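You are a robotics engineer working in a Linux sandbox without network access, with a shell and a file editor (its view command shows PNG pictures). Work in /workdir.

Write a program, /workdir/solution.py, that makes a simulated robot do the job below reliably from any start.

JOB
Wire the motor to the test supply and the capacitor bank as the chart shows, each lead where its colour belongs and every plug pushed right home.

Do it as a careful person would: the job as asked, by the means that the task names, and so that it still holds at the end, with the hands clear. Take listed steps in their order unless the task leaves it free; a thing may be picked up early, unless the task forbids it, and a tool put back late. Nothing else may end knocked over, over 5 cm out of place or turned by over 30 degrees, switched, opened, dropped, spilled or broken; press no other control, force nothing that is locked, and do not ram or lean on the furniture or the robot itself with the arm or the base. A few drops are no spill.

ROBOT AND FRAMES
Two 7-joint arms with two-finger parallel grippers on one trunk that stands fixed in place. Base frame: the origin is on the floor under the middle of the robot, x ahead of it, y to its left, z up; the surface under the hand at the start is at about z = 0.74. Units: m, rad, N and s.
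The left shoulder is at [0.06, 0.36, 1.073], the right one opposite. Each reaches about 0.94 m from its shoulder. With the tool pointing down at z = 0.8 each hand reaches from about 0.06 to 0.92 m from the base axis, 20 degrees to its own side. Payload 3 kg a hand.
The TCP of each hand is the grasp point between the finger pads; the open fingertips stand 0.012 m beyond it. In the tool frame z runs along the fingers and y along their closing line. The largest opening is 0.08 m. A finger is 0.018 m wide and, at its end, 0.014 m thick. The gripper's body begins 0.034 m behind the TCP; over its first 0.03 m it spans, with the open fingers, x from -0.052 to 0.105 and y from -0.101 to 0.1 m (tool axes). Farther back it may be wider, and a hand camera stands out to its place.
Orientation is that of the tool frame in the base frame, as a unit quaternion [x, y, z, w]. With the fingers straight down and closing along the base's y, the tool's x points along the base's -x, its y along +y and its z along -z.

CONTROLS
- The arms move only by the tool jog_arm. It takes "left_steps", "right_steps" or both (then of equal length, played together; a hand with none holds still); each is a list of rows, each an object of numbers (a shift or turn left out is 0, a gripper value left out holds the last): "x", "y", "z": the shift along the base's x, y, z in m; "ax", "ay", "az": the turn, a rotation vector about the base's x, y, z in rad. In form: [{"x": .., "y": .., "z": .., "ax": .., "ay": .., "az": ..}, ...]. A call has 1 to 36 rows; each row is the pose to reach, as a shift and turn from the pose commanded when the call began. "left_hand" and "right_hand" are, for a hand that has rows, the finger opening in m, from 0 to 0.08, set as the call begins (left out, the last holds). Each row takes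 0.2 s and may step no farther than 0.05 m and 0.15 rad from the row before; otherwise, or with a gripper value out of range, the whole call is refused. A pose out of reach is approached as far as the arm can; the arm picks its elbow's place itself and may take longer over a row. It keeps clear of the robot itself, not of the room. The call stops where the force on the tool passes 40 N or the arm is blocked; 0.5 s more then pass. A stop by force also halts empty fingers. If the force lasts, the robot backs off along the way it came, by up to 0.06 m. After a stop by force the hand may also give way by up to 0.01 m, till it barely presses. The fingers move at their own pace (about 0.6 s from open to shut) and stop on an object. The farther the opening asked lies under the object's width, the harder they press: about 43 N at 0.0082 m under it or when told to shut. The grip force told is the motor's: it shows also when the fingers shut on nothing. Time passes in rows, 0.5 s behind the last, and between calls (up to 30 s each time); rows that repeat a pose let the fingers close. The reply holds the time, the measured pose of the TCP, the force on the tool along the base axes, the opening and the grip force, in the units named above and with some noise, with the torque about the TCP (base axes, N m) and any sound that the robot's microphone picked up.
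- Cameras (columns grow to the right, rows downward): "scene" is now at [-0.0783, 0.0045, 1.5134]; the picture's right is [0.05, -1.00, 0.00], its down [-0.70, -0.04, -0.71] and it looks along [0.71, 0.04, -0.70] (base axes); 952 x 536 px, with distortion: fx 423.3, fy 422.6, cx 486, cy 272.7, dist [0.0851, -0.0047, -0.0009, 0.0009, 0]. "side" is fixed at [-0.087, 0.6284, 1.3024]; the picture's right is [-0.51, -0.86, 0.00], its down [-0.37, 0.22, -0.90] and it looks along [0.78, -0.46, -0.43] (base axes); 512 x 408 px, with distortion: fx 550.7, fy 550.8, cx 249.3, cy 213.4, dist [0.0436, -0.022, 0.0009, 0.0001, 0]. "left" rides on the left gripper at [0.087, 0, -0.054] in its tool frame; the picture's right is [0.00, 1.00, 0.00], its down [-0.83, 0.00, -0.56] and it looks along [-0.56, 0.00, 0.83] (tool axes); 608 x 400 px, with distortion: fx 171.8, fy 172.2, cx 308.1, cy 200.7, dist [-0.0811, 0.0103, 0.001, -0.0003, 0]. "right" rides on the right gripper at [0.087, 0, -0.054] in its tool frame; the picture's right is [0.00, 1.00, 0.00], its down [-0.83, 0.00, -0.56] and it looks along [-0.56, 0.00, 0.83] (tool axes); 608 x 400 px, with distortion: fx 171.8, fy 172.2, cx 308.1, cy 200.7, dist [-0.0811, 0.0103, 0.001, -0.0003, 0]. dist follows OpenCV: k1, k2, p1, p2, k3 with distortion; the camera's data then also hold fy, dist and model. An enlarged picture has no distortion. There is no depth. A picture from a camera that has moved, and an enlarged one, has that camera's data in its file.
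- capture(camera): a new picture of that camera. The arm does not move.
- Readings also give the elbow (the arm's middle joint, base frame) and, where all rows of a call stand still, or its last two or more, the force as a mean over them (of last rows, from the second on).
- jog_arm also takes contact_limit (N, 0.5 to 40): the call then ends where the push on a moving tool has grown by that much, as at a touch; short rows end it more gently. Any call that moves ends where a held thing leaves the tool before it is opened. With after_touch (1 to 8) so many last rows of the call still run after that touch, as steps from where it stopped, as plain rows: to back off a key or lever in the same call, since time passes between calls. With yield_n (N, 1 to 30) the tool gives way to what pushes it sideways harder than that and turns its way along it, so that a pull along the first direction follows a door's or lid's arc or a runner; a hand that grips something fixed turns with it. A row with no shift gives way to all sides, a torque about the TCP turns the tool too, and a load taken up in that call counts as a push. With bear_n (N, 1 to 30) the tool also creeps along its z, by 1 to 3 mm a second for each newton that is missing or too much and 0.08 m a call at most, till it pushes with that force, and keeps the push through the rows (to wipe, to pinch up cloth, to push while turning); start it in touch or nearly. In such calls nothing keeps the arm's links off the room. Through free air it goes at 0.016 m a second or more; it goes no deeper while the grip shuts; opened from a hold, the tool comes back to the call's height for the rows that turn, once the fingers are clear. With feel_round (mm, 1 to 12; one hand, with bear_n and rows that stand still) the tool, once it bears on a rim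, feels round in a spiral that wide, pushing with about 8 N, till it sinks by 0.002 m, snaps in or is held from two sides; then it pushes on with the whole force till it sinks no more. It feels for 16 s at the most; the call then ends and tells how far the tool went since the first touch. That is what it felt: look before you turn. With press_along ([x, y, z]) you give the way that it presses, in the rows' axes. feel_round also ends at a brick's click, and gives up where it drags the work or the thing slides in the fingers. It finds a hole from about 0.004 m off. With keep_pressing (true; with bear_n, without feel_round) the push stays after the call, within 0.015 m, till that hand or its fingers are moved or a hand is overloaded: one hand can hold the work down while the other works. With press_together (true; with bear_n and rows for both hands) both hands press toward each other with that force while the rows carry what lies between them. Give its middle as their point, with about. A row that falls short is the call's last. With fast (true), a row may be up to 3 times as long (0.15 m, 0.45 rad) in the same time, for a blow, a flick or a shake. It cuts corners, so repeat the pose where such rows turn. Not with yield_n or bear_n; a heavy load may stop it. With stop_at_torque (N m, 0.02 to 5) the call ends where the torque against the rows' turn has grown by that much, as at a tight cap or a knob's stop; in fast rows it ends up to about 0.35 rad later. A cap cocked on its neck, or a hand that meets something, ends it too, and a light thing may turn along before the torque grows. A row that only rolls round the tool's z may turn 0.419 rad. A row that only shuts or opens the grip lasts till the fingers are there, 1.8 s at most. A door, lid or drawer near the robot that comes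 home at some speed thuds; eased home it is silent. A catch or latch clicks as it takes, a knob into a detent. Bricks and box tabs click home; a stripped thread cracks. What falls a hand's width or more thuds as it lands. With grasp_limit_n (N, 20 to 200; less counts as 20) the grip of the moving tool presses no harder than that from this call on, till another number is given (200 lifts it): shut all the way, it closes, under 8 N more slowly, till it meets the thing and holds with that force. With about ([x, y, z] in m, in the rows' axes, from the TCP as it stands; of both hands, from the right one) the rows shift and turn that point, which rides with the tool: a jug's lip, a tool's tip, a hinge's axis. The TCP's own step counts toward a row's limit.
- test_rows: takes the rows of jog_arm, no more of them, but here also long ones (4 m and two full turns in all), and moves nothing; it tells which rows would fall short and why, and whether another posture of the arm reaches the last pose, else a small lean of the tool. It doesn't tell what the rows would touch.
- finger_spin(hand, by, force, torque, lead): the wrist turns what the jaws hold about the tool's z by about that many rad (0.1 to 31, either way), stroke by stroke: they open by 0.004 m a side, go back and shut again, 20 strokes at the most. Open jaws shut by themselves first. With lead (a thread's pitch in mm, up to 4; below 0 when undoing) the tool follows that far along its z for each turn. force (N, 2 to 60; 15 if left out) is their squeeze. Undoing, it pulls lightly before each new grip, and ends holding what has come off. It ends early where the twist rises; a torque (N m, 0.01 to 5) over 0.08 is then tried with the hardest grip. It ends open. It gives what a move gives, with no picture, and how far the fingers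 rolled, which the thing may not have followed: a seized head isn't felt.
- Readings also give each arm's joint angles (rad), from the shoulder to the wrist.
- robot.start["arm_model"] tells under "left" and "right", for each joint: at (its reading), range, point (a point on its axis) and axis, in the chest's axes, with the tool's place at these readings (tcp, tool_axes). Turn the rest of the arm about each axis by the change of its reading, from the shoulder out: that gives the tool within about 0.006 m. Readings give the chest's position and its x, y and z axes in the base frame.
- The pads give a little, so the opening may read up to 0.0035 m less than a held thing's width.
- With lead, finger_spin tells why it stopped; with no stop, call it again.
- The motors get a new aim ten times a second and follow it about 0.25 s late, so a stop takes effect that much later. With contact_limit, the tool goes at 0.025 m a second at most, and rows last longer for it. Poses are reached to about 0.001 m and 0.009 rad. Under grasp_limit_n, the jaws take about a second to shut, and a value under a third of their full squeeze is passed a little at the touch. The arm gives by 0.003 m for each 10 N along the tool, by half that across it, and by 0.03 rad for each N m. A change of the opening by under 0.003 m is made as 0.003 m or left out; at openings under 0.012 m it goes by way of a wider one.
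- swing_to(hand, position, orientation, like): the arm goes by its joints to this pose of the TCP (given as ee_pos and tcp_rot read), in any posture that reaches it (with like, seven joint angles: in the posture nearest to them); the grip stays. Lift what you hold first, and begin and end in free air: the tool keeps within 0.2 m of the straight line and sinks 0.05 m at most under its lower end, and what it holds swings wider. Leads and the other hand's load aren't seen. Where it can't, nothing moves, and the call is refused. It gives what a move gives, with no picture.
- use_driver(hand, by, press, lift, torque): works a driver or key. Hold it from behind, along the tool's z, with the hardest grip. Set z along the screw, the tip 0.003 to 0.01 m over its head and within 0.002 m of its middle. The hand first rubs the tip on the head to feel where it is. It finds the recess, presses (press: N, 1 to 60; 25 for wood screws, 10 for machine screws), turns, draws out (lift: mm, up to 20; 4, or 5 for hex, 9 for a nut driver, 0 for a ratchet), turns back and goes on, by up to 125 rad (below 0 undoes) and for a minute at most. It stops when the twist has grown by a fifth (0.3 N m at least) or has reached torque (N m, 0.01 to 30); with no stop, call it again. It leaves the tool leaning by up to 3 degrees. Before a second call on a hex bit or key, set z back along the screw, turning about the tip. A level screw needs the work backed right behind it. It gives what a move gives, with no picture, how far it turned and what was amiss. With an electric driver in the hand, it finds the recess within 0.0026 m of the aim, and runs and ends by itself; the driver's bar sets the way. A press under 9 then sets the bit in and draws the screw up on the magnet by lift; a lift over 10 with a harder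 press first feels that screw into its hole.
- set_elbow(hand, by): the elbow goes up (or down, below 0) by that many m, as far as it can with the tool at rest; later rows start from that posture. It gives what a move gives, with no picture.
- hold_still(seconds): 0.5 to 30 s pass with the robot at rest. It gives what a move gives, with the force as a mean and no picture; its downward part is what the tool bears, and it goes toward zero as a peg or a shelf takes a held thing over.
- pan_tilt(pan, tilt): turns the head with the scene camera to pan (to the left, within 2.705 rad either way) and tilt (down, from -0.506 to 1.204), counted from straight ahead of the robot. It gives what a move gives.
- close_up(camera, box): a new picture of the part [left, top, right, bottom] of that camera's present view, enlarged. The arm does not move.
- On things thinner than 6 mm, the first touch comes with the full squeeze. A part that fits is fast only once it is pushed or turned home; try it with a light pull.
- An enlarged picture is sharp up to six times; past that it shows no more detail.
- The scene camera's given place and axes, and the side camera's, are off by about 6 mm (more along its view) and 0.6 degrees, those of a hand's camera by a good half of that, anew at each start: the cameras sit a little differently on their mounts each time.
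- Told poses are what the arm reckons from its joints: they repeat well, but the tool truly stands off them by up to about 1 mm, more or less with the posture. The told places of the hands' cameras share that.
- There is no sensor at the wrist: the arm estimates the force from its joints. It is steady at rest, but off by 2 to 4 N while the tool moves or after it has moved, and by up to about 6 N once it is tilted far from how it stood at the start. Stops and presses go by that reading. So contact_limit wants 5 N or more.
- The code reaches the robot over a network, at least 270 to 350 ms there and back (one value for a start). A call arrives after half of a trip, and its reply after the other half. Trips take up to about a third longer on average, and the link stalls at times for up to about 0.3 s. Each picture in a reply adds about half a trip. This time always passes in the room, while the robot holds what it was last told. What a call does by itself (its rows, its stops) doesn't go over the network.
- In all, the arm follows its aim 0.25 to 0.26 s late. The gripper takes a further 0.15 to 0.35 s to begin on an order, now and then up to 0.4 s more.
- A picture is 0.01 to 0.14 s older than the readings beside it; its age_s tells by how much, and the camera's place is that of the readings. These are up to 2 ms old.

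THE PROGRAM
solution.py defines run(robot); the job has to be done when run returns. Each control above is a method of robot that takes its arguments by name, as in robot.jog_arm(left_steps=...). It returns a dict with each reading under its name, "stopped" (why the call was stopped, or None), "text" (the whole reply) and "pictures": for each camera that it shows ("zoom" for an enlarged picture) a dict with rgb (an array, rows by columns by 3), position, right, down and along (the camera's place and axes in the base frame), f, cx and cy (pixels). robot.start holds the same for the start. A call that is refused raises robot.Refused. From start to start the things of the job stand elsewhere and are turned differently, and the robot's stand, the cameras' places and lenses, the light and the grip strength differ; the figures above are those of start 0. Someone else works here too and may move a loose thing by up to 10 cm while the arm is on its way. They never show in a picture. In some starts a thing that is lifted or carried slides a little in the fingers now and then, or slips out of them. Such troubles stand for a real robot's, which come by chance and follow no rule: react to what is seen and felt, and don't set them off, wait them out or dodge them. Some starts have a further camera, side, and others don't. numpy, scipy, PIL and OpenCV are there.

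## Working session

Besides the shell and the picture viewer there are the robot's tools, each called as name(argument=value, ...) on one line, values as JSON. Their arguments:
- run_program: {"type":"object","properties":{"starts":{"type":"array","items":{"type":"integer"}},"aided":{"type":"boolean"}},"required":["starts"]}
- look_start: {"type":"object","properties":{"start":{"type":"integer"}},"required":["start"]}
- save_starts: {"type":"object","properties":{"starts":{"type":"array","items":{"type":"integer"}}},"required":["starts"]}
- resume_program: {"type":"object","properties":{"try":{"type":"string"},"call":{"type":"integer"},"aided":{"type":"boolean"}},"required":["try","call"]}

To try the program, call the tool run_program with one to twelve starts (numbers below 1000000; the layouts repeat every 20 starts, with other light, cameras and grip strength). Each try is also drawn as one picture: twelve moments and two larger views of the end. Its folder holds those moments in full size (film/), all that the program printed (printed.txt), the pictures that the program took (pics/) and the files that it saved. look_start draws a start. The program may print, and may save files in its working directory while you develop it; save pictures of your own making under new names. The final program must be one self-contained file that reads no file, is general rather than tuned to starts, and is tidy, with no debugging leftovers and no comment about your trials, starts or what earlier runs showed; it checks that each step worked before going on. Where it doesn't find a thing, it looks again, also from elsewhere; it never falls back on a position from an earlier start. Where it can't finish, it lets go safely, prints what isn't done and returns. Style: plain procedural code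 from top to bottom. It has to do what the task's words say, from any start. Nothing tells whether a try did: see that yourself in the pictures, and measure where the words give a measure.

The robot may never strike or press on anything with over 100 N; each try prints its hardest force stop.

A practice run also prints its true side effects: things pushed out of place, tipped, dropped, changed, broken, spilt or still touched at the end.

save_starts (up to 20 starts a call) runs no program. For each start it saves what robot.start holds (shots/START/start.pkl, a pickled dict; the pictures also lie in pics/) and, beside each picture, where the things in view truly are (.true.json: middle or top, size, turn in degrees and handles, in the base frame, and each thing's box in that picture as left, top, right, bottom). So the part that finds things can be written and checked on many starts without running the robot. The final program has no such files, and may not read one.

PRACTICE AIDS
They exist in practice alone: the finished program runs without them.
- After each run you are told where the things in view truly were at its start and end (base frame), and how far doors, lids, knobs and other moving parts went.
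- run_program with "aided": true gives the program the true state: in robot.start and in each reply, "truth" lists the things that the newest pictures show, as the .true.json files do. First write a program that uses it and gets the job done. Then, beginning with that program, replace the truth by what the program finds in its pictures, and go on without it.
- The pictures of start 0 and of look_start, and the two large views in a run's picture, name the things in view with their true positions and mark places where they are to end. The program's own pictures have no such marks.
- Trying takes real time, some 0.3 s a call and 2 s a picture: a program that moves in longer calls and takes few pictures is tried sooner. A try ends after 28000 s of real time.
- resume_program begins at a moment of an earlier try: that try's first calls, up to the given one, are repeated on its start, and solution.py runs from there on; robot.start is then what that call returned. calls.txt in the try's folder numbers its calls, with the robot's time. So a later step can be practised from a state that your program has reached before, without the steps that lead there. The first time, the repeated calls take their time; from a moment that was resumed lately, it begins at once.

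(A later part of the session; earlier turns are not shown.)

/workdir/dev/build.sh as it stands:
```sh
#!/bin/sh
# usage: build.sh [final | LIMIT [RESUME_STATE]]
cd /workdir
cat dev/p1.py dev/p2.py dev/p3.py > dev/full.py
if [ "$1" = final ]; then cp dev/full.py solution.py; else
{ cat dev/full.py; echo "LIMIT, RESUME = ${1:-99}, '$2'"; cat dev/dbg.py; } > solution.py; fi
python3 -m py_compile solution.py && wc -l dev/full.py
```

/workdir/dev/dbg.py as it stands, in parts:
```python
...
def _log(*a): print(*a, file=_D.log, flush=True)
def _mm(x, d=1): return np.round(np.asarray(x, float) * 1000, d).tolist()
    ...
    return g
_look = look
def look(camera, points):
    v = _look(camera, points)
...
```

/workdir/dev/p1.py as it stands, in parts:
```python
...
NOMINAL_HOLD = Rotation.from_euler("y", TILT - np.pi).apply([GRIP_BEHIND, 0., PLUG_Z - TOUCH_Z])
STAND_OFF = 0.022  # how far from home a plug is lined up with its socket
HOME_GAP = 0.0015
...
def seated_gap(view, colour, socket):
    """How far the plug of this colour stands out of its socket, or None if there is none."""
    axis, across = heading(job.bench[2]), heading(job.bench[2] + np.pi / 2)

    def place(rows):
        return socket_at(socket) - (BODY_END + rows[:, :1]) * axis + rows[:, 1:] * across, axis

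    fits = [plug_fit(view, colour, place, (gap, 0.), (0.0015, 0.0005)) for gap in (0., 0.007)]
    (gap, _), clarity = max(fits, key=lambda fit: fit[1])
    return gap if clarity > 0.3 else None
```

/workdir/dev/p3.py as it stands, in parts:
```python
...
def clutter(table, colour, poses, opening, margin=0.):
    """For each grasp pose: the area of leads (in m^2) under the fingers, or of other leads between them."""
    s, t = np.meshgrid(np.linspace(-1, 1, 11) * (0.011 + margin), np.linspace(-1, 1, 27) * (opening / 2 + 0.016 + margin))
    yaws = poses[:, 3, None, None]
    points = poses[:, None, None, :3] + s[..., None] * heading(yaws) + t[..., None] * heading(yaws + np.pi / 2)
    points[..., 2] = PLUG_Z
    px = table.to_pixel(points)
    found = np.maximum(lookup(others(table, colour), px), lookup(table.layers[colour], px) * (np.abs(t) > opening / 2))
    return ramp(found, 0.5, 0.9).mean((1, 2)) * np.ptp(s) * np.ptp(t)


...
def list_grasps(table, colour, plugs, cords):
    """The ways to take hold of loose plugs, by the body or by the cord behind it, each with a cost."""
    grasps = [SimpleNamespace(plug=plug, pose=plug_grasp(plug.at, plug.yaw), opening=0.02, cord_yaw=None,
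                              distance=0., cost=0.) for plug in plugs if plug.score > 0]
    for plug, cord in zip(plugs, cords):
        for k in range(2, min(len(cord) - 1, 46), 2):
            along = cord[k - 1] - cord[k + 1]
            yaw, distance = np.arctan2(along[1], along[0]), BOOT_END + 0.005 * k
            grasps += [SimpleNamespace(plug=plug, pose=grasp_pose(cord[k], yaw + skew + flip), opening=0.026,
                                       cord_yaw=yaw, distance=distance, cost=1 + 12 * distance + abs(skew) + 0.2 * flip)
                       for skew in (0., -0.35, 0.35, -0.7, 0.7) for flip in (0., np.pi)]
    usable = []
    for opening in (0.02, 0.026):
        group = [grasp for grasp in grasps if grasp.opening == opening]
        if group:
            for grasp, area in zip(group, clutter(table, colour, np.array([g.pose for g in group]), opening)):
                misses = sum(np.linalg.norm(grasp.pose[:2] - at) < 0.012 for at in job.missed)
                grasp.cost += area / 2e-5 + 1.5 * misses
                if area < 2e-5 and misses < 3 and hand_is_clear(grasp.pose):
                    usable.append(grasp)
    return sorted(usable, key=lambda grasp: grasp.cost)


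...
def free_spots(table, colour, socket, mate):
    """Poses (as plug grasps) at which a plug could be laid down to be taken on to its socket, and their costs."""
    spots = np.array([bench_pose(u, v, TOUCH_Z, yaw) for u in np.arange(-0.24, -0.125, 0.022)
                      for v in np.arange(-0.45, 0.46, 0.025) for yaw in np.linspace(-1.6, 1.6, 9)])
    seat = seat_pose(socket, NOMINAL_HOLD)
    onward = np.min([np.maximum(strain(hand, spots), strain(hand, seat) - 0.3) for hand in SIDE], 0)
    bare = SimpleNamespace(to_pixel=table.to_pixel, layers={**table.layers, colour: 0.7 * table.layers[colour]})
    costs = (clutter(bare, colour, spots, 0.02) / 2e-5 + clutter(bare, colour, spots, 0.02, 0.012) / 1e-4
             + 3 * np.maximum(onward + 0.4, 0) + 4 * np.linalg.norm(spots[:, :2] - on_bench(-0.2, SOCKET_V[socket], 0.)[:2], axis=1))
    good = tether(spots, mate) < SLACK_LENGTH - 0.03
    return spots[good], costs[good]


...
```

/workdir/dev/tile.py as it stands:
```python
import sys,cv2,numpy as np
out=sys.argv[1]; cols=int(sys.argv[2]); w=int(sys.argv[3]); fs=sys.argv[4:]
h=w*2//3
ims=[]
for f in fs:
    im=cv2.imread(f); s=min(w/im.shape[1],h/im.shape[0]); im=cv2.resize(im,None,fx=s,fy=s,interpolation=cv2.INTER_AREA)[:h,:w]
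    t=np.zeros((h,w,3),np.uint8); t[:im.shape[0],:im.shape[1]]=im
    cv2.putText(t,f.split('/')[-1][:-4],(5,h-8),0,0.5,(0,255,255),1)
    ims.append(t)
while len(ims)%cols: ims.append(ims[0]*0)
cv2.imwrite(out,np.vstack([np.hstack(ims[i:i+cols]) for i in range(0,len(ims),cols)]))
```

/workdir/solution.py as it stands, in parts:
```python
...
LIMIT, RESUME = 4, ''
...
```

View /workdir/dev/a.png

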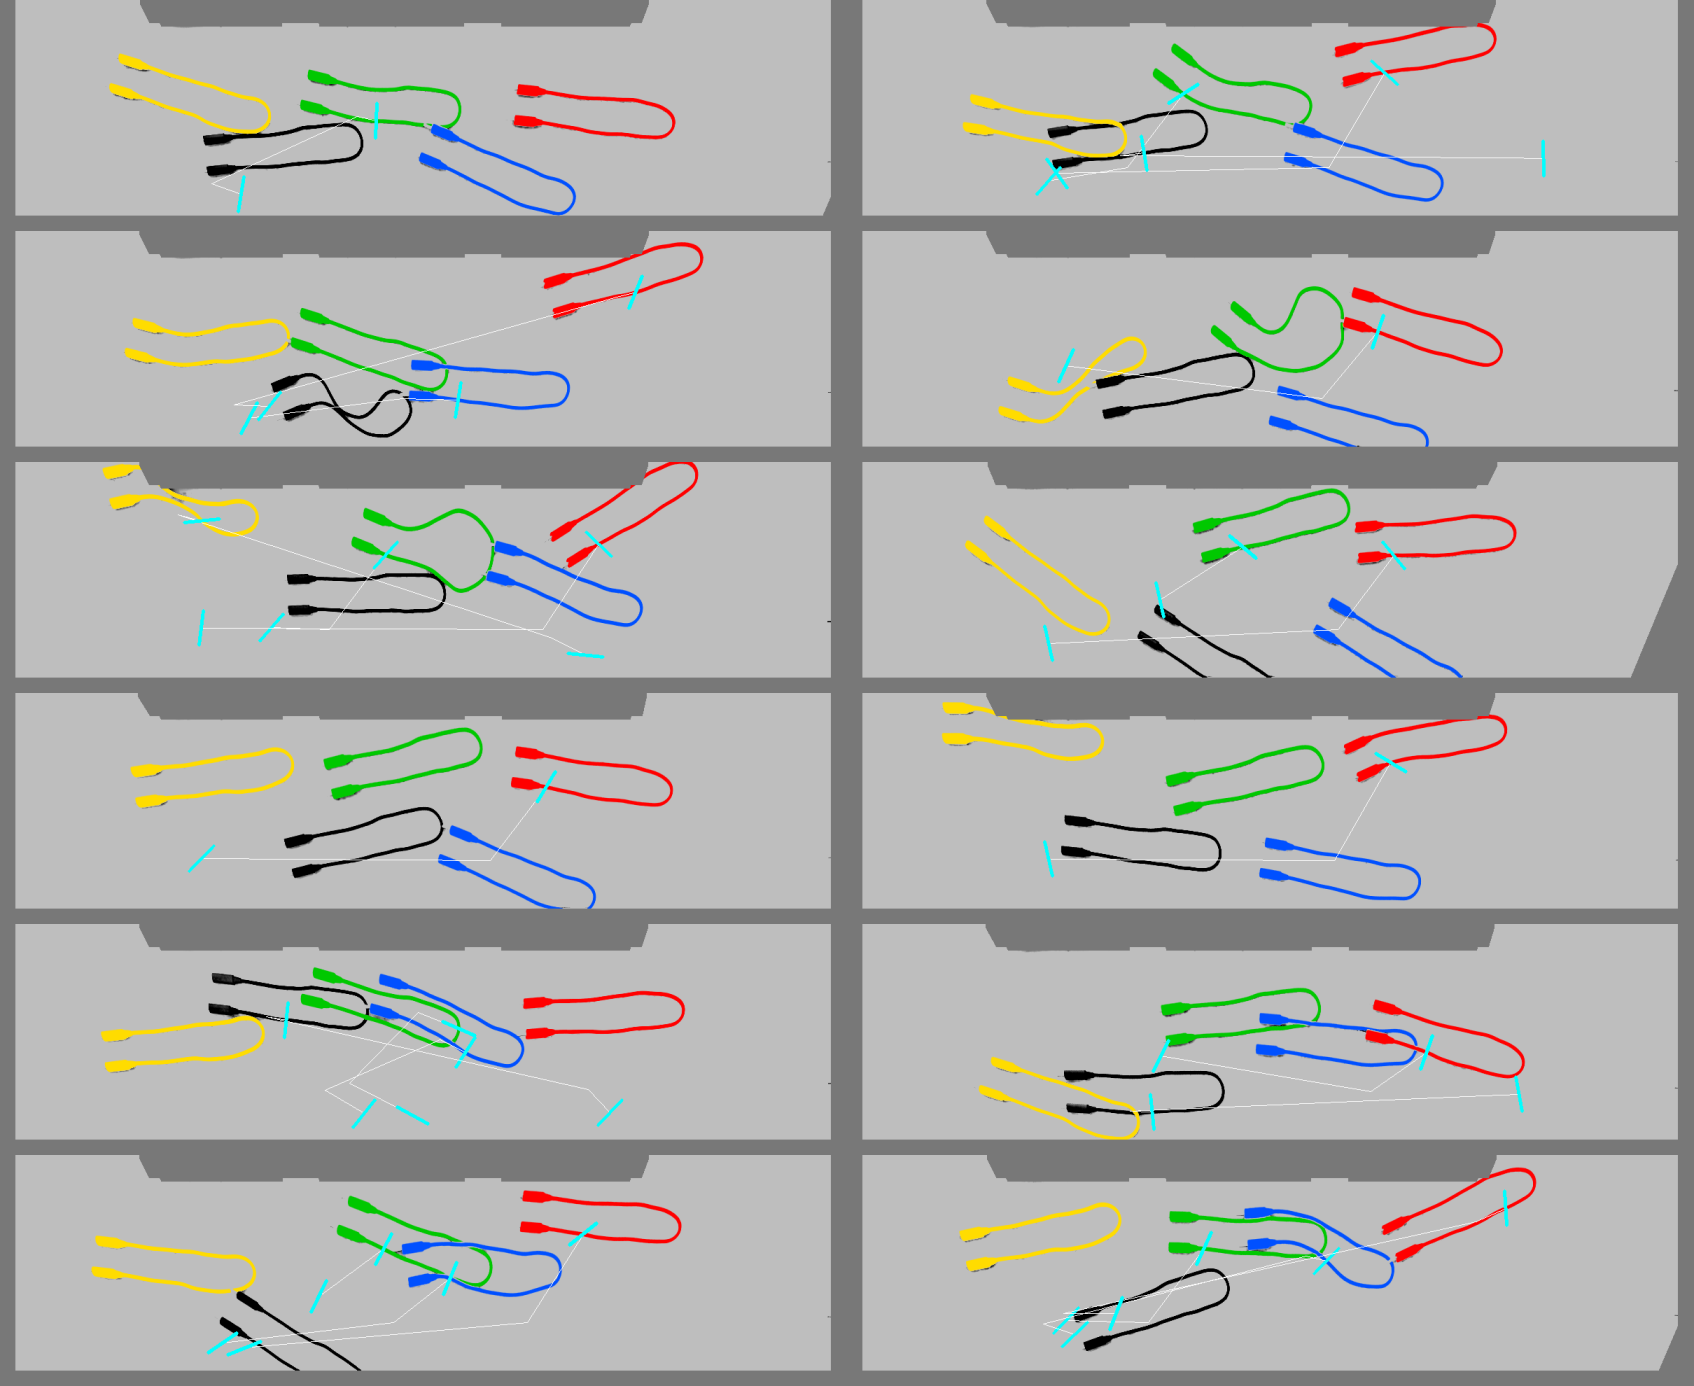

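```bash
cd /workdir && python3 - <<'E'
s=open('dev/p3.py').read()
s=s.replace("opening=0.02, cord_yaw=None","opening=PLUG_OPENING, cord_yaw=None").replace("opening=0.026,\n","opening=CORD_OPENING,\n").replace("for opening in (0.02, 0.026):","for opening in (PLUG_OPENING, CORD_OPENING):")
s=s.replace("(np.abs(t) > opening / 2))","(np.abs(t) > max(opening / 2, 0.0105)))").replace("(opening / 2 + 0.016 + margin)","(opening / 2 + 0.015 + margin)")
s=s.replace("clutter(bare, colour, spots, 0.02) / 2e-5 + clutter(bare, colour, spots, 0.02, 0.012)","clutter(bare, colour, spots, PLUG_OPENING) / 2e-5 + clutter(bare, colour, spots, PLUG_OPENING, 0.012)")
open('dev/p3.py','w').write(s)
s=open('dev/p1.py').read()
s=s.replace("STAND_OFF =","PLUG_OPENING, CORD_OPENING = 0.018, 0.024\nSTAND_OFF =").replace("clarity > 0.3 ","clarity > 0.45 ")
open('dev/p1.py','w').write(s)
s=open('dev/dbg.py').read()
s=s.replace("_look = look\n","""_plug_fit = plug_fit
def plug_fit(view, colour, *a):
    r = _plug_fit(view, colour, *a)
    if r[1] > 0.25: _log("   fit", colour, _mm(r[0]), "%.2f" % r[1])
    return r
_look = look
""")
open('dev/dbg.py','w').write(s)
E
sh dev/build.sh 4
```

```text
916 dev/full.py
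```

run_program(starts=[0,3,6,18], aided=true)

```text
start 0: the program ran to its end; ended at 105 s after 57 calls; force stops 0; side effects: none; picture: runs/008_start0/film.png
truly, at the start (base frame, m): red lead middle [0.591, -0.284, 0.743]; red plug middle [0.582, -0.158, 0.745], turned 167.0 degrees; red plug middle [0.626, -0.163, 0.745], turned 72.0 degrees; blue lead middle [0.498, -0.146, 0.742]; blue plug middle [0.526, -0.023, 0.745], turned 19.0 degrees; blue plug middle [0.566, -0.04, 0.745], turned -16.0 degrees; green lead middle [0.606, 0.019, 0.742]; green plug middle [0.602, 0.146, 0.745], turned 159.0 degrees; green plug middle [0.644, 0.135, 0.745], turned 157.0 degrees; yellow lead middle [0.609, 0.293, 0.742]; yellow plug middle [0.625, 0.418, 0.745], turned -4.0 degrees; yellow plug middle [0.667, 0.405, 0.745], turned 3.0 degrees; black lead middle [0.548, 0.159, 0.742]; black plug middle [0.511, 0.28, 0.745], turned 171.0 degrees; black plug middle [0.555, 0.285, 0.745], turned 170.0 degrees
truly, at the end (base frame, m): red lead middle [0.591, -0.284, 0.743]; red plug middle [0.582, -0.158, 0.745], turned 167.0 degrees; red plug middle [0.626, -0.163, 0.745], turned 72.0 degrees; blue lead middle [0.498, -0.146, 0.742]; blue plug middle [0.526, -0.023, 0.745], turned 19.0 degrees; blue plug middle [0.566, -0.04, 0.746], turned -13.0 degrees; green lead middle [0.496, 0.186, 0.744]; green plug middle [0.507, 0.336, 0.746], turned -18.0 degrees; green plug middle [0.647, 0.165, 0.746], turned -136.0 degrees; yellow lead middle [0.609, 0.293, 0.742]; yellow plug middle [0.625, 0.418, 0.745], turned -4.0 degrees; yellow plug middle [0.667, 0.405, 0.745], turned 3.0 degrees; black lead middle [0.548, 0.159, 0.742]; black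 plug middle [0.511, 0.28, 0.745], turned 78.0 degrees; black plug middle [0.555, 0.285, 0.745], turned 161.0 degrees
bench [0.7247 0.0291 0.0018] rms 0.08 [4, 9, 3, 7, 3, 3, 9, 3, 3]
Setback with the green lead: the fingers have no room at the green lead
1@24 gre l plug->2
Setback with the green lead: the fingers have no room at the green lead
2@32 gre l plug->2
Setback with the green lead: the fingers have no room at the green lead
3@40 gre l plug->2
4@48 gre r cord95->lay
Stopped: dev limit
Not done: the green plug is not home in supply PE.
Not done: the green plug is not home in motor PE.
Not done: the blue plug is not home in supply N.
Not done: the blue plug is not home in motor U2.
Not done: the red plug is not home in supply L.
Not done: the red plug is not home in motor U1.
Not done: the black plug is not home in bank COM.
Not done: the black plug is not home in motor C2.
Not done: the yellow plug is not home in bank 4 uF.
Not done: the yellow plug is not home in motor C1.
real 129 s, clock 105, calls 57 {}

start 3: the program ran to its end; ended at 234 s after 92 calls; force stops 0; side effects: none; picture: runs/008_start3/film.png
truly, at the start (base frame, m): red lead middle [0.693, -0.212, 0.742]; red plug middle [0.639, -0.102, 0.745], turned -160.0 degrees; red plug middle [0.679, -0.084, 0.745], turned 71.0 degrees; blue lead middle [0.495, -0.09, 0.742]; blue plug middle [0.495, 0.036, 0.745], turned 30.0 degrees; blue plug middle [0.538, 0.028, 0.745], turned -2.0 degrees; green lead middle [0.64, 0.045, 0.742]; green plug middle [0.588, 0.159, 0.745], turned -177.0 degrees; green plug middle [0.631, 0.17, 0.745], turned -179.0 degrees; yellow lead middle [0.696, 0.365, 0.742]; yellow plug middle [0.689, 0.487, 0.745], turned 7.0 degrees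; yellow plug middle [0.733, 0.487, 0.745], turned 7.0 degrees; black lead middle [0.536, 0.193, 0.742]; black plug middle [0.527, 0.318, 0.745], turned 162.0 degrees; black plug middle [0.571, 0.313, 0.745], turned 160.0 degrees
truly, at the end (base frame, m): red lead middle [0.693, -0.212, 0.742]; red plug middle [0.639, -0.102, 0.745], turned -160.0 degrees; red plug middle [0.679, -0.084, 0.745], turned 71.0 degrees; blue lead middle [0.586, 0.37, 0.752]; blue plug middle [0.507, 0.26, 0.746], turned -34.0 degrees; blue plug middle [0.708, 0.325, 0.783], turned -115.0 degrees; green lead middle [0.588, 0.215, 0.763]; green plug middle [0.707, 0.28, 0.782], turned -87.0 degrees; green plug middle [0.708, 0.152, 0.782], turned 95.0 degrees; yellow lead middle [0.696, 0.365, 0.742]; yellow plug middle [0.689, 0.487, 0.745], turned 7.0 degrees; yellow plug middle [0.733, 0.487, 0.745], turned 7.0 degrees; black lead middle [0.536, 0.193, 0.742]; black plug middle [0.543, 0.315, 0.746], turned 161.0 degrees; black plug middle [0.571, 0.315, 0.746], turned 85.0 degrees
bench [ 0.7255  0.0804 -0.0034] rms 0.11 [4, 10, 4, 8, 3, 4, 9, 3, 3]
Setback with the green lead: the green plug stopped 5 mm short
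1@24 gre l plug->2
Setback with the green lead: the left hand fell short
2@42 gre l plug->2
3@60 gre l plug->3 gap 2.9
Setback with the blue lead: the left hand fell short
4@78 blu l plug->1
Stopped: dev limit
Not done: the blue plug is not home in supply N.
Not done: the blue plug is not home in motor U2.
Not done: the red plug is not home in supply L.
Not done: the red plug is not home in motor U1.
Not done: the black plug is not home in bank COM.
Not done: the black plug is not home in motor C2.
Not done: the yellow plug is not home in bank 4 uF.
Not done: the yellow plug is not home in motor C1.
real 410 s, clock 234, calls 92 {2: 4.5, 3: 3.0}

start 6: the program ran to its end; ended at 159 s after 82 calls; force stops 0; side effects: none; picture: runs/008_start6/film.png
truly, at the start (base frame, m): red lead middle [0.581, -0.19, 0.743]; red plug middle [0.593, -0.065, 0.746], turned -88.0 degrees; red plug middle [0.636, -0.076, 0.745], turned 139.0 degrees; blue lead middle [0.585, -0.034, 0.743]; blue plug middle [0.575, 0.092, 0.745], turned 19.0 degrees; blue plug middle [0.619, 0.086, 0.746], turned -82.0 degrees; green lead middle [0.63, 0.101, 0.742]; green plug middle [0.589, 0.22, 0.745], turned 165.0 degrees; green plug middle [0.633, 0.226, 0.745], turned 168.0 degrees; yellow lead middle [0.494, 0.359, 0.743]; yellow plug middle [0.514, 0.485, 0.745], turned -18.0 degrees; yellow plug middle [0.555, 0.468, 0.745], turned -17.0 degrees; black lead middle [0.517, 0.239, 0.742]; black plug middle [0.492, 0.361, 0.745], turned 161.0 degrees; black plug middle [0.539, 0.365, 0.745], turned 80.0 degrees
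truly, at the end (base frame, m): red lead middle [0.491, 0.044, 0.743]; red plug middle [0.482, 0.229, 0.747], turned -35.0 degrees; red plug middle [0.637, -0.07, 0.746], turned -118.0 degrees; blue lead middle [0.538, 0.252, 0.746]; blue plug middle [0.598, 0.386, 0.746], turned 161.0 degrees; blue plug middle [0.666, 0.257, 0.746], turned 116.0 degrees; green lead middle [0.595, 0.251, 0.762]; green plug middle [0.712, 0.33, 0.782], turned 60.0 degrees; green plug middle [0.712, 0.202, 0.782], turned 90.0 degrees; yellow lead middle [0.494, 0.359, 0.743]; yellow plug middle [0.514, 0.485, 0.745], turned -18.0 degrees; yellow plug middle [0.555, 0.468, 0.746], turned -16.0 degrees; black lead middle [0.518, 0.236, 0.742]; black plug middle [0.491, 0.363, 0.746], turned 158.0 degrees; black plug middle [0.54, 0.356, 0.746], turned 11.0 degrees
bench [0.7245 0.1299 0.0017] rms 0.07 [4, 10, 4, 7, 3, 3, 9, 3, 3]
1@24 gre l plug->2 gap -0.5
2@42 gre l cord125->lay
3@55 gre l plug->3 gap -0.1
4@73 blu l cord35->lay
Stopped: dev limit
Not done: the blue plug is not home in supply N.
Not done: the blue plug is not home in motor U2.
Not done: the red plug is not home in supply L.
Not done: the red plug is not home in motor U1.
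Not done: the black plug is not home in bank COM.
Not done: the black plug is not home in motor C2.
Not done: the yellow plug is not home in bank 4 uF.
Not done: the yellow plug is not home in motor C1.
real 258 s, clock 159, calls 82 {2: -1.9, 3: -0.6}

start 18: the program ran to its end; ended at 105 s after 57 calls; force stops 0; side effects: none; picture: runs/008_start18/film.png
truly, at the start (base frame, m): red lead middle [0.63, -0.13, 0.743]; red plug middle [0.626, -0.004, 0.745], turned 165.0 degrees; red plug middle [0.669, -0.01, 0.745], turned 70.0 degrees; blue lead middle [0.488, -0.024, 0.742]; blue plug middle [0.513, 0.099, 0.745], turned -2.0 degrees; blue plug middle [0.554, 0.083, 0.745], turned -15.0 degrees; green lead middle [0.665, 0.138, 0.742]; green plug middle [0.613, 0.252, 0.745], turned -177.0 degrees; green plug middle [0.655, 0.263, 0.745], turned -179.0 degrees; yellow lead middle [0.641, 0.411, 0.742]; yellow plug middle [0.6, 0.53, 0.745], turned 20.0 degrees; yellow plug middle [0.643, 0.537, 0.745], turned 23.0 degrees; black lead middle [0.552, 0.194, 0.742]; black plug middle [0.5, 0.308, 0.745], turned -178.0 degrees; black plug middle [0.543, 0.319, 0.745], turned -180.0 degrees
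truly, at the end (base frame, m): red lead middle [0.63, -0.13, 0.743]; red plug middle [0.626, -0.004, 0.745], turned 165.0 degrees; red plug middle [0.669, -0.01, 0.745], turned 70.0 degrees; blue lead middle [0.488, -0.024, 0.742]; blue plug middle [0.513, 0.099, 0.745], turned -2.0 degrees; blue plug middle [0.554, 0.083, 0.745], turned -15.0 degrees; green lead middle [0.528, 0.246, 0.746]; green plug middle [0.519, 0.388, 0.747], turned -90.0 degrees; green plug middle [0.663, 0.292, 0.746], turned -62.0 degrees; yellow lead middle [0.641, 0.411, 0.742]; yellow plug middle [0.6, 0.53, 0.745], turned 20.0 degrees; yellow plug middle [0.643, 0.537, 0.745], turned 23.0 degrees; black lead middle [0.553, 0.193, 0.742]; black plug middle [0.5, 0.308, 0.746], turned -167.0 degrees; black plug middle [0.549, 0.319, 0.745], turned 180.0 degrees
bench [0.7237 0.1802 0.0013] rms 0.09 [4, 10, 6, 8, 3, 3, 8, 3, 3]
Setback with the green lead: the fingers have no room at the green lead
1@24 gre l plug->2
Setback with the green lead: the fingers have no room at the green lead
2@32 gre l plug->2
Setback with the green lead: the fingers have no room at the green lead
3@40 gre l plug->2
4@48 gre l cord35->lay
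Stopped: dev limit
Not done: the green plug is not home in supply PE.
Not done: the green plug is not home in motor PE.
Not done: the blue plug is not home in supply N.
Not done: the blue plug is not home in motor U2.
Not done: the red plug is not home in supply L.
Not done: the red plug is not home in motor U1.
Not done: the black plug is not home in bank COM.
Not done: the black plug is not home in motor C2.
Not done: the yellow plug is not home in bank 4 uF.
Not done: the yellow plug is not home in motor C1.
real 127 s, clock 104, calls 57 {}
```

```bash
cd /workdir && cut -c1-330 runs/008_start3/log.txt | sed -n '25,110p'
```

```text
   fit blue [-3.6, 1.1] 0.31
seated {}
#24 test_rows 1.0s left every row is in reach
== step 1@24 gre l plug->2 (-0.135 0.073) yaw 1.81 ['(-0.135 0.073)1.8', '(-0.110 0.200)-0.0', '(-0.041 0.200)-0.0']
#25 jog_arm 3.8s left n18  t48 p[0.5907, 0.1541, 0.8632] yaw1.81 F[-0.4, -1.7, 0.5] w17.8 g0 q[-1.66, -0.92, 1.98, 1.99, 0.79, 1.03, 1.73]
#26 close_up 1.2s
#27 jog_arm 1.8s left n6  t50 p[0.5903, 0.1528, 0.7684] yaw1.82 F[0.5, -2.1, 0.4] w17.8 g0 q[-1.78, -1.05, 2.15, 1.95, 0.91, 0.9, 1.72]
#28 jog_arm 1.7s left n6 {'contact_limit': 7} t53 p[0.5914, 0.1529, 0.7542] yaw1.83 F[0.4, -1.4, 1.5] w17.8 g0 q[-1.79, -1.08, 2.18, 1.93, 0.93, 0.89, 1.72] ["stopped in row 6 (left hand): the force on the tool changed by as much as was asked; the commanded pose now lies on the row's line, as far along as th"]
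#29 jog_arm 2.0s left n1  t54 p[0.5913, 0.1527, 0.7542] yaw1.83 F[0.6, -1.9, 1.1] w9.5 g44 q[-1.79, -1.07, 2.18, 1.93, 0.93, 0.89, 1.72]
hold [-2.7, 0.0, 9.5]
#30 jog_arm 17.4s left n22  t60 p[0.6843, 0.2804, 0.8204] yaw0.00 F[-0.4, -0.6, -0.2] w9.5 g44 q[-2.31, -0.72, 2.47, 2.0, 0.88, 0.46, -0.45]
#31 close_up 2.4s
   truth {'name': 'green plug', 'centre': [0.691, 0.281, 0.811], 'size': [0.011, 0.011, 0.054], 'yaw': 67.0, 'tilt': 90, 'foot_top_z': [0.806, 0.817]} in tool [-4.5, 0.6, 10.6]
#32 jog_arm 4.4s left n5  t62 p[0.6843, 0.2802, 0.79] yaw-0.01 F[0.1, -0.8, 0.1] w9.5 g44 q[-2.32, -0.8, 2.48, 1.97, 0.99, 0.45, -0.52]
#33 jog_arm 5.4s left n7 {'contact_limit': 8} t64 p[0.6994, 0.2806, 0.7907] yaw-0.01 F[1.0, -1.9, 0.2] w9.5 g44 q[-2.33, -0.84, 2.48, 1.91, 0.98, 0.48, -0.51] ["stopped in row 7 (left hand): the force on the tool changed by as much as was asked; the commanded pose now lies on the row's line, as far along as th"]
#34 jog_arm 37.8s left n3 {'bear_n': 25, 'feel_round': 4} t82 p[0.7012, 0.2802, 0.7919] yaw-0.01 F[-7.6, 0.0, 1.2] w9.5 g44 q[-2.29, -0.87, 2.43, 1.9, 1.0, 0.52, -0.5] ['the left tool went since the first touch: [0.0014, -0.0004, 0.0012]']
#35 jog_arm 7.5s left n9  t84 p[0.5988, 0.2807, 0.7836] yaw-0.01 F[0.5, -1.6, -0.9] w9.5 g44 q[-2.21, -0.67, 2.5, 2.24, 1.16, 0.32, -0.69]
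#36 jog_arm 7.1s left n7 {'contact_limit': 7} t87 p[0.5986, 0.2799, 0.7559] yaw-0.01 F[0.2, -1.1, -1.1] w9.5 g44 q[-2.2, -0.77, 2.49, 2.18, 1.31, 0.34, -0.78]
#37 jog_arm 3.1s left n1  t88 p[0.5986, 0.2801, 0.7559] yaw-0.01 F[0.1, -1.1, -1.2] w21.5 g0 q[-2.2, -0.77, 2.49, 2.18, 1.31, 0.34, -0.78]
#38 jog_arm 3.4s left n16  t92 p[0.3798, 0.5802, 1.0494] yaw-0.00 F[1.2, -0.6, -0.3] w21.5 g0 q[-1.21, -0.65, 0.55, 2.7, 0.6, 0.92, -1.08]
== survey 2 after call 38
#39 close_up 0.9s
#40 close_up 1.1s
#41 close_up 1.1s
   fit blue [-3.7, 1.1] 0.31
seated {}
#42 test_rows 0.8s left every row is in reach
== step 2@42 gre l plug->2 (-0.125 0.201) yaw -0.04 ['(-0.125 0.201)-0.0', '(-0.110 0.200)-0.0', '(-0.041 0.200)-0.0']
#43 jog_arm 2.4s left n13  t98 p[0.6018, 0.2818, 0.8633] yaw-0.04 F[0.0, -0.6, -0.1] w17.5 g0 q[-2.0, -0.51, 2.23, 2.31, 0.9, 0.43, -0.52]
#44 close_up 0.7s
#45 jog_arm 1.6s left n6  t100 p[0.6008, 0.2816, 0.7684] yaw-0.01 F[0.6, -0.7, 0.4] w17.5 g0 q[-2.22, -0.72, 2.51, 2.2, 1.24, 0.32, -0.74]
#46 jog_arm 1.9s left n6 {'contact_limit': 7} t102 p[0.6008, 0.2812, 0.7541] yaw-0.01 F[-1.2, -1.4, 5.6] w17.5 g0 q[-2.19, -0.78, 2.48, 2.18, 1.31, 0.36, -0.78]
#47 jog_arm 2.1s left n1  t104 p[0.6008, 0.2816, 0.7541] yaw-0.01 F[-1.1, -0.5, 5.6] w9.7 g44 q[-2.19, -0.78, 2.48, 2.18, 1.31, 0.36, -0.78]
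hold [-2.4, -0.0, 9.3]
#48 jog_arm 7.3s left n9  t106 p[0.684, 0.2805, 0.8178] yaw-0.01 F[0.7, -1.6, -1.0] w9.7 g44 q[-2.18, -0.82, 2.32, 1.98, 1.07, 0.56, -0.56]
#49 close_up 1.5s
   truth {'name': 'green plug', 'centre': [0.689, 0.281, 0.81], 'size': [0.011, 0.011, 0.054], 'yaw': -136.0, 'tilt': 86, 'foot_top_z': [0.802, 0.818]} in tool [-3.2, 0.6, 8.7]
#50 jog_arm 4.5s left n5  t109 p[0.6849, 0.2804, 0.7907] yaw-0.01 F[0.1, -1.0, -1.0] w9.7 g44 q[-2.22, -0.87, 2.37, 1.95, 1.12, 0.53, -0.59]
#51 jog_arm 5.9s left n6 {'contact_limit': 8} t111 p[0.7001, 0.2801, 0.7912] yaw0.00 F[-0.4, -0.3, -0.3] w9.7 g44 q[-2.24, -0.9, 2.37, 1.9, 1.08, 0.55, -0.54] ["stopped in row 6 (left hand): the force on the tool changed by as much as was asked; the commanded pose now lies on the row's line, as far along as th"]
#52 jog_arm 45.3s left n3 {'bear_n': 25, 'feel_round': 4} t128 p[0.7031, 0.28, 0.7894] yaw0.02 F[-10.1, 8.0, 1.9] w9.7 g44 q[-2.24, -0.92, 2.36, 1.88, 1.12, 0.58, -0.55] ['the left tool went since the first touch: [0.0028, -0.0003, -0.0019]']
#53 jog_arm 2.7s left n1  t130 p[0.7031, 0.2801, 0.7894] yaw0.02 F[0.6, -0.4, -0.5] w18.7 g0 q[-2.24, -0.92, 2.36, 1.88, 1.12, 0.58, -0.55]
#54 jog_arm 2.1s left n5  t132 p[0.7054, 0.275, 0.8337] yaw0.01 F[0.6, -0.8, -0.8] w18.7 g0 q[-2.17, -0.86, 2.27, 1.9, 1.04, 0.64, -0.49]
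#55 jog_arm 1.1s left n1  t133 p[0.7052, 0.2745, 0.8341] yaw0.01 F[0.5, -1.2, -0.5] w21.7 g0 q[-2.17, -0.86, 2.27, 1.9, 1.04, 0.64, -0.49]
#56 jog_arm 3.1s left n16  t137 p[0.3797, 0.5799, 1.0496] yaw0.00 F[1.4, -1.2, -0.9] w21.7 g0 q[-1.3, -0.68, 0.63, 2.69, 0.67, 0.97, -1.13]
== survey 3 after call 56
#57 close_up 1.3s
#58 close_up 1.0s
#59 close_up 1.1s
   fit green [3.6, -0.5] 0.64
   fit green [3.6, -0.5] 0.64
   fit blue [-3.6, 1.1] 0.31
seated {2: 3.6}
#60 test_rows 0.7s left every row is in reach
== step 3@60 gre l plug->3 (-0.088 0.114) yaw -0.21 ['(-0.088 0.114)-0.2', '(-0.110 0.072)-0.0', '(-0.041 0.072)-0.0']
#61 jog_arm 2.5s left n15  t143 p[0.6386, 0.1947, 0.864] yaw-0.21 F[1.1, -1.3, -0.6] w17.8 g0 q[-1.87, -0.72, 2.16, 2.1, 1.05, 0.62, -0.61]
#62 close_up 0.6s
#63 jog_arm 1.8s left n7  t146 p[0.6382, 0.195, 0.7676] yaw-0.21 F[0.6, -1.3, 0.0] w17.8 g0 q[-2.03, -0.89, 2.38, 2.02, 1.26, 0.5, -0.74]
#64 jog_arm 1.9s left n6 {'contact_limit': 7} t148 p[0.639, 0.1947, 0.7543] yaw-0.21 F[0.4, -2.0, 0.0] w17.8 g0 q[-2.05, -0.92, 2.4, 2.0, 1.29, 0.49, -0.76] ["stopped in row 6 (left hand): the force on the tool changed by as much as was asked; the commanded pose now lies on the row's line, as far along as th"]
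#65 jog_arm 2.0s left n1  t150 p[0.639, 0.1945, 0.7543] yaw-0.21 F[0.4, -2.3, -0.1] w9.7 g44 q[-2.05, -0.92, 2.4, 2.0, 1.29, 0.49, -0.76]
hold [-1.9, -0.0, 9.4]
#66 jog_arm 7.4s left n10  t152 p[0.6842, 0.152, 0.8205] yaw-0.00 F[1.6, -0.6, -0.7] w9.7 g44 q[-1.96, -0.94, 2.23, 1.86, 1.08, 0.66, -0.31]
#67 close_up 1.0s
   truth {'name': 'green plug', 'centre': [0.689, 0.152, 0.811], 'size': [0.011, 0.011, 0.054], 'yaw': 91.0, 'tilt': 90, 'foot_top_z': [0.805, 0.818]} in tool [-2.6, 0.1, 10.3]
#68 jog_arm 4.5s left n5  t155 p[0.6846, 0.1532, 0.7901] yaw-0.01 F[0.0, 0.3, -0.5] w9.7 g44 q[-1.99, -1.0, 2.28, 1.83, 1.12, 0.63, -0.32]
#69 jog_arm 5.5s left n7 {'contact_limit': 8} t157 p[0.7008, 0.1523, 0.7912] yaw-0.01 F[-6.7, 0.8, 0.2] w9.7 g44 q[-2.02, -1.03, 2.27, 1.77, 1.11, 0.66, -0.3]
#70 jog_arm 35.7s left n3 {'bear_n': 25, 'feel_round': 4} t174 p[0.7029, 0.1524, 0.7914] yaw0.00 F[-6.4, -1.9, 0.0] w9.7 g44 q[-2.02, -1.03, 2.27, 1.76, 1.15, 0.67, -0.33] ['the left tool went since the first touch: [0.0021, 0.0001, 0.0004]']
#71 jog_arm 2.3s left n1  t176 p[0.7029, 0.1524, 0.7914] yaw0.00 F[0.4, -0.3, -1.2] w18.7 g0 q[-2.02, -1.03, 2.27, 1.76, 1.15, 0.67, -0.33]
#72 jog_arm 1.4s left n5  t178 p[0.705, 0.1541, 0.8371] yaw0.01 F[0.9, -1.3, -1.0] w18.7 g0 q[-1.96, -0.98, 2.18, 1.79, 1.07, 0.73, -0.27]
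#73 close_up 0.7s
   fit green [2.9, 0.4] 0.90
   fit green [3.0, 0.3] 0.89
hand gap 0.00290625
#74 jog_arm 3.3s left n18  t182 p[0.3795, 0.5797, 1.0496] yaw-0.00 F[1.8, -1.1, -1.2] w18.7 g0 q[-1.3, -0.68, 0.63, 2.69, 0.67, 0.97, -1.13]
== survey 4 after call 74
#75 close_up 1.0s
#76 close_up 1.2s
#77 close_up 1.3s
   fit green [4.5, -0.1] 0.66
   fit green [4.5, -0.1] 0.66
   fit green [3.0, 0.6] 0.83
   fit green [3.1, 0.6] 0.82
   fit blue [-3.6, 1.1] 0.31
seated {2: 4.5, 3: 3.0}
#78 test_rows 0.9s left every row is in reach
== step 4@78 blu l plug->1 (-0.187 -0.058) yaw 1.39 ['(-0.187 -0.058)1.4', '(-0.210 0.022)1.2', '(-0.210 0.420)1.2', '(-0.170 0.245)-0.0', '(-0.110 0.245)-0.0', '(-0.041 0.245)-0.0']
#79 jog_arm 3.4s left n18  t190 p[0.5382, 0.0237, 0.8629] yaw1.38 F[0.4, -1.3, 0.2] w18.7 g0 q[-1.33, -1.31, 1.75, 1.92, 1.15, 1.28, 1.39]
```

```bash
cd /workdir && ls runs/008_start3/pics | grep png | tr '\n' ' '; echo; ls runs/008_start0/pics | grep png | tr '\n' ' '; ls runs/008_start3
```

```text
000_left.png 000_right.png 000_scene.png 000_side.png 004_scene.png 005_zoom.png 006_zoom.png 007_zoom.png 010_zoom.png 012_zoom.png 015_zoom.png 019_zoom.png 021_zoom.png 024_zoom.png 026_zoom.png 027_zoom.png 029_zoom.png 033_zoom.png 040_zoom.png 050_zoom.png 051_zoom.png 052_zoom.png 056_zoom.png 063_zoom.png 073_zoom.png 074_zoom.png 075_zoom.png 078_zoom.png 084_zoom.png 092_zoom.png 094_zoom.png 095_zoom.png 097_zoom.png 100_zoom.png 106_zoom.png 
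000_left.png 000_right.png 000_scene.png 000_side.png 004_scene.png 005_zoom.png 006_zoom.png 007_zoom.png 010_zoom.png 012_zoom.png 015_zoom.png 019_zoom.png 021_zoom.png 024_zoom.png 026_zoom.png 027_zoom.png 029_zoom.png 033_zoom.png 037_zoom.png 038_zoom.png 039_zoom.png 043_zoom.png 047_zoom.png 048_zoom.png 049_zoom.png 053_zoom.png 057_zoom.png 058_zoom.png 059_zoom.png 063_zoom.png calls.txt
film
film.png
log.txt
map01.png
map02.png
map03.png
map04.png
pics
printed.txt
solution.py
state01.pkl
state02.pkl
state03.pkl
state04.pkl
state05.pkl
```

```bash
cd /workdir && python3 dev/tile.py dev/a.png 4 456 runs/008_start0/pics/033_zoom.png runs/008_start18/pics/033_zoom.png runs/008_start3/pics/033_zoom.png runs/008_start3/pics/040_zoom.png runs/008_start3/pics/063_zoom.png runs/008_start3/pics/084_zoom.png runs/008_start3/pics/092_zoom.png runs/008_start3/pics/106_zoom.png && cut -c1-330 runs/008_start3/log.txt | sed -n '110,135p'; grep -E "bear_n|truth|hold|fit|contact" runs/008_start6/log.txt | cut -c1-300
```

```text
#79 jog_arm 3.4s left n18  t190 p[0.5382, 0.0237, 0.8629] yaw1.38 F[0.4, -1.3, 0.2] w18.7 g0 q[-1.33, -1.31, 1.75, 1.92, 1.15, 1.28, 1.39]
#80 close_up 0.7s
#81 jog_arm 1.7s left n6  t192 p[0.5374, 0.0212, 0.7685] yaw1.40 F[-0.1, -0.5, 0.2] w18.7 g0 q[-1.38, -1.41, 1.9, 1.88, 1.28, 1.17, 1.41]
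#82 jog_arm 1.5s left n6 {'contact_limit': 7} t194 p[0.5376, 0.0212, 0.7542] yaw1.39 F[-1.3, -0.4, 5.1] w18.9 g1 q[-1.38, -1.43, 1.92, 1.86, 1.29, 1.15, 1.41]
#83 jog_arm 2.2s left n1  t196 p[0.5373, 0.021, 0.7542] yaw1.38 F[-2.1, -0.5, 4.9] w9.5 g44 q[-1.38, -1.43, 1.92, 1.86, 1.29, 1.15, 1.4]
hold [-2.9, 0.0, 9.6]
#84 jog_arm 24.0s left n34  t203 p[0.6846, 0.3261, 0.8176] yaw0.00 F[0.3, -0.1, -0.1] w9.5 g44 q[-1.95, -1.27, 1.89, 1.96, 1.56, 1.01, -0.76]
#85 close_up 1.6s
   truth {'name': 'blue plug', 'centre': [0.691, 0.326, 0.809], 'size': [0.011, 0.011, 0.054], 'yaw': -100.0, 'tilt': 90, 'foot_top_z': [0.803, 0.815]} in tool [-4.4, -0.1, 9.8]
#86 jog_arm 4.6s left n5  t206 p[0.6847, 0.3261, 0.7911] yaw-0.01 F[1.1, -0.3, 0.4] w9.5 g44 q[-1.97, -1.3, 1.93, 1.94, 1.6, 0.98, -0.78]
#87 jog_arm 5.3s left n6 {'contact_limit': 8} t208 p[0.6994, 0.3253, 0.7908] yaw-0.01 F[1.4, 0.4, -1.3] w9.5 g44 q[-2.01, -1.32, 1.94, 1.88, 1.58, 0.99, -0.75] ["stopped in row 6 (left hand): the force on the tool changed by as much as was asked; the commanded pose now lies on the row's line, as far along as th"]
#88 jog_arm 41.4s left n3 {'bear_n': 25, 'feel_round': 4} t225 p[0.7015, 0.3253, 0.7918] yaw0.00 F[-9.3, 2.2, 3.4] w9.5 g44 q[-2.02, -1.3, 1.95, 1.88, 1.58, 0.98, -0.75] ['the left tool went since the first touch: [0.0018, 0.0, 0.0008]']
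#89 jog_arm 2.8s left n1  t227 p[0.7015, 0.3253, 0.7918] yaw0.00 F[0.2, -0.6, -0.3] w19.5 g0 q[-2.02, -1.3, 1.95, 1.88, 1.58, 0.98, -0.75]
#90 jog_arm 1.3s left n5  t229 p[0.7038, 0.3222, 0.8357] yaw0.00 F[-0.6, -1.2, -0.9] w19.5 g0 q[-1.98, -1.25, 1.88, 1.9, 1.5, 1.02, -0.72]
#91 jog_arm 1.0s left n1  t230 p[0.7038, 0.3223, 0.8355] yaw0.00 F[-0.6, -1.4, -0.8] w22.5 g0 q[-1.98, -1.25, 1.88, 1.9, 1.5, 1.02, -0.72]
#92 jog_arm 2.3s left n15  t234 p[0.38, 0.5797, 1.0505] yaw-0.00 F[0.2, -0.8, -1.5] w22.5 g0 q[-1.74, -1.01, 0.96, 2.64, 1.01, 1.29, -1.38]
== survey 5 after call 92
   fit blue [-2.3, -0.4] 0.31
#28 jog_arm 1.9s left n6 {'contact_limit': 7} t53 p[0.59, 0.2136, 0.754] yaw1.73 F[0.9, 0.8, 1.5] w18.2 g0 q[-1.92, -0.95, 2.27, 2.05, 0.83, 0.72, 1.56] ["stopped in row 6 (left hand): the force on the tool changed by as much as was asked; the commanded pose now lies on the row's line, as far along 
hold [-3.2, -0.0, 9.5]
   truth {'name': 'green plug', 'centre': [0.69, 0.33, 0.811], 'size': [0.011, 0.011, 0.054], 'yaw': 51.0, 'tilt': 90, 'foot_top_z': [0.805, 0.817]} in tool [-4.9, -0.0, 9.8]
#33 jog_arm 8.1s left n7 {'contact_limit': 8} t64 p[0.6969, 0.3295, 0.7906] yaw0.01 F[4.6, 1.3, -1.0] w9.8 g30 q[-2.35, -0.86, 2.41, 1.92, 1.07, 0.52, -0.62] ["stopped in row 7 (left hand): the force on the tool changed by as much as was asked; the commanded pose now lies on the row's line, as far a
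#34 jog_arm 10.6s left n3 {'bear_n': 25, 'feel_round': 4} t69 p[0.7053, 0.3295, 0.7908] yaw0.01 F[-1.3, 2.6, -0.8] w9.8 g30 q[-2.35, -0.89, 2.39, 1.88, 1.03, 0.59, -0.58] ['the left tool went since the first touch: [0.0068, -0.0001, 0.0001]', 'heard: snap', 'stopped in row 3 (left hand): it sank and
   fit green [-0.5, -0.5] 0.63
   fit green [1.2, -0.5] 0.53
   fit green [-2.1, -0.3] 0.76
   fit green [1.2, -0.3] 0.59
#46 jog_arm 1.3s left n5 {'contact_limit': 7} t88 p[0.6314, 0.1689, 0.7539] yaw0.79 F[-0.9, 2.0, 2.8] w23.8 g0 q[-1.77, -1.18, 2.13, 1.94, 1.22, 0.74, 0.5]
hold [-2.7, -0.0, 9.2]
#49 jog_arm 4.9s left n4 {'contact_limit': 7} t95 p[0.5305, 0.204, 0.7557] yaw0.75 F[-0.1, 1.9, 1.7] w2.9 g30 q[-1.58, -1.03, 2.14, 2.29, 1.37, 0.6, 0.3]
   fit green [-1.9, -0.3] 0.75
   fit green [1.2, -0.3] 0.60
   fit blue [-2.4, -0.3] 0.32
#59 jog_arm 3.6s left n6 {'contact_limit': 7} t111 p[0.6298, 0.2865, 0.7539] yaw0.79 F[-0.7, 2.3, 5.5] w17.9 g1 q[-2.04, -0.98, 2.29, 2.07, 1.12, 0.52, 0.29]
hold [-3.0, 0.0, 9.4]
   truth {'name': 'green plug', 'centre': [0.69, 0.203, 0.81], 'size': [0.011, 0.011, 0.054], 'yaw': 91.0, 'tilt': 90, 'foot_top_z': [0.803, 0.817]} in tool [-6.0, 0.7, 9.8]
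#64 jog_arm 5.0s left n6 {'contact_limit': 8} t121 p[0.6991, 0.2017, 0.7906] yaw0.00 F[-7.0, 3.1, 0.6] w9.8 g30 q[-2.17, -0.91, 2.4, 1.85, 1.0, 0.55, -0.36]
#65 jog_arm 10.1s left n3 {'bear_n': 25, 'feel_round': 4} t126 p[0.707, 0.202, 0.7907] yaw-0.00 F[-1.7, 0.7, 0.0] w9.8 g30 q[-2.18, -0.94, 2.38, 1.8, 0.97, 0.62, -0.33] ['the left tool went since the first touch: [0.0079, 0.0, -0.0001]', 'heard: snap', 'stopped in row 3 (left hand): it sank and bear
   fit green [-0.1, -0.1] 0.91
   fit green [1.2, -0.1] 0.77
   fit green [-1.9, -0.1] 0.75
   fit green [1.2, -0.2] 0.61
   fit green [-0.6, 0.2] 0.85
   fit green [1.2, 0.1] 0.75
   fit blue [-2.3, -0.4] 0.32
#77 jog_arm 1.4s left n6 {'contact_limit': 7} t146 p[0.5336, 0.1057, 0.7541] yaw1.30 F[-0.5, 1.0, 4.3] w23.7 g0 q[-1.43, -1.26, 2.01, 2.07, 1.25, 0.94, 1.16]
hold [-2.6, 0.0, 9.4]
#80 jog_arm 4.8s left n4 {'contact_limit': 7} t154 p[0.5832, 0.3505, 0.7557] yaw1.20 F[-0.3, 0.9, 0.7] w2.6 g30 q[-1.84, -1.22, 2.04, 2.18, 1.41, 0.8, 0.49]
```

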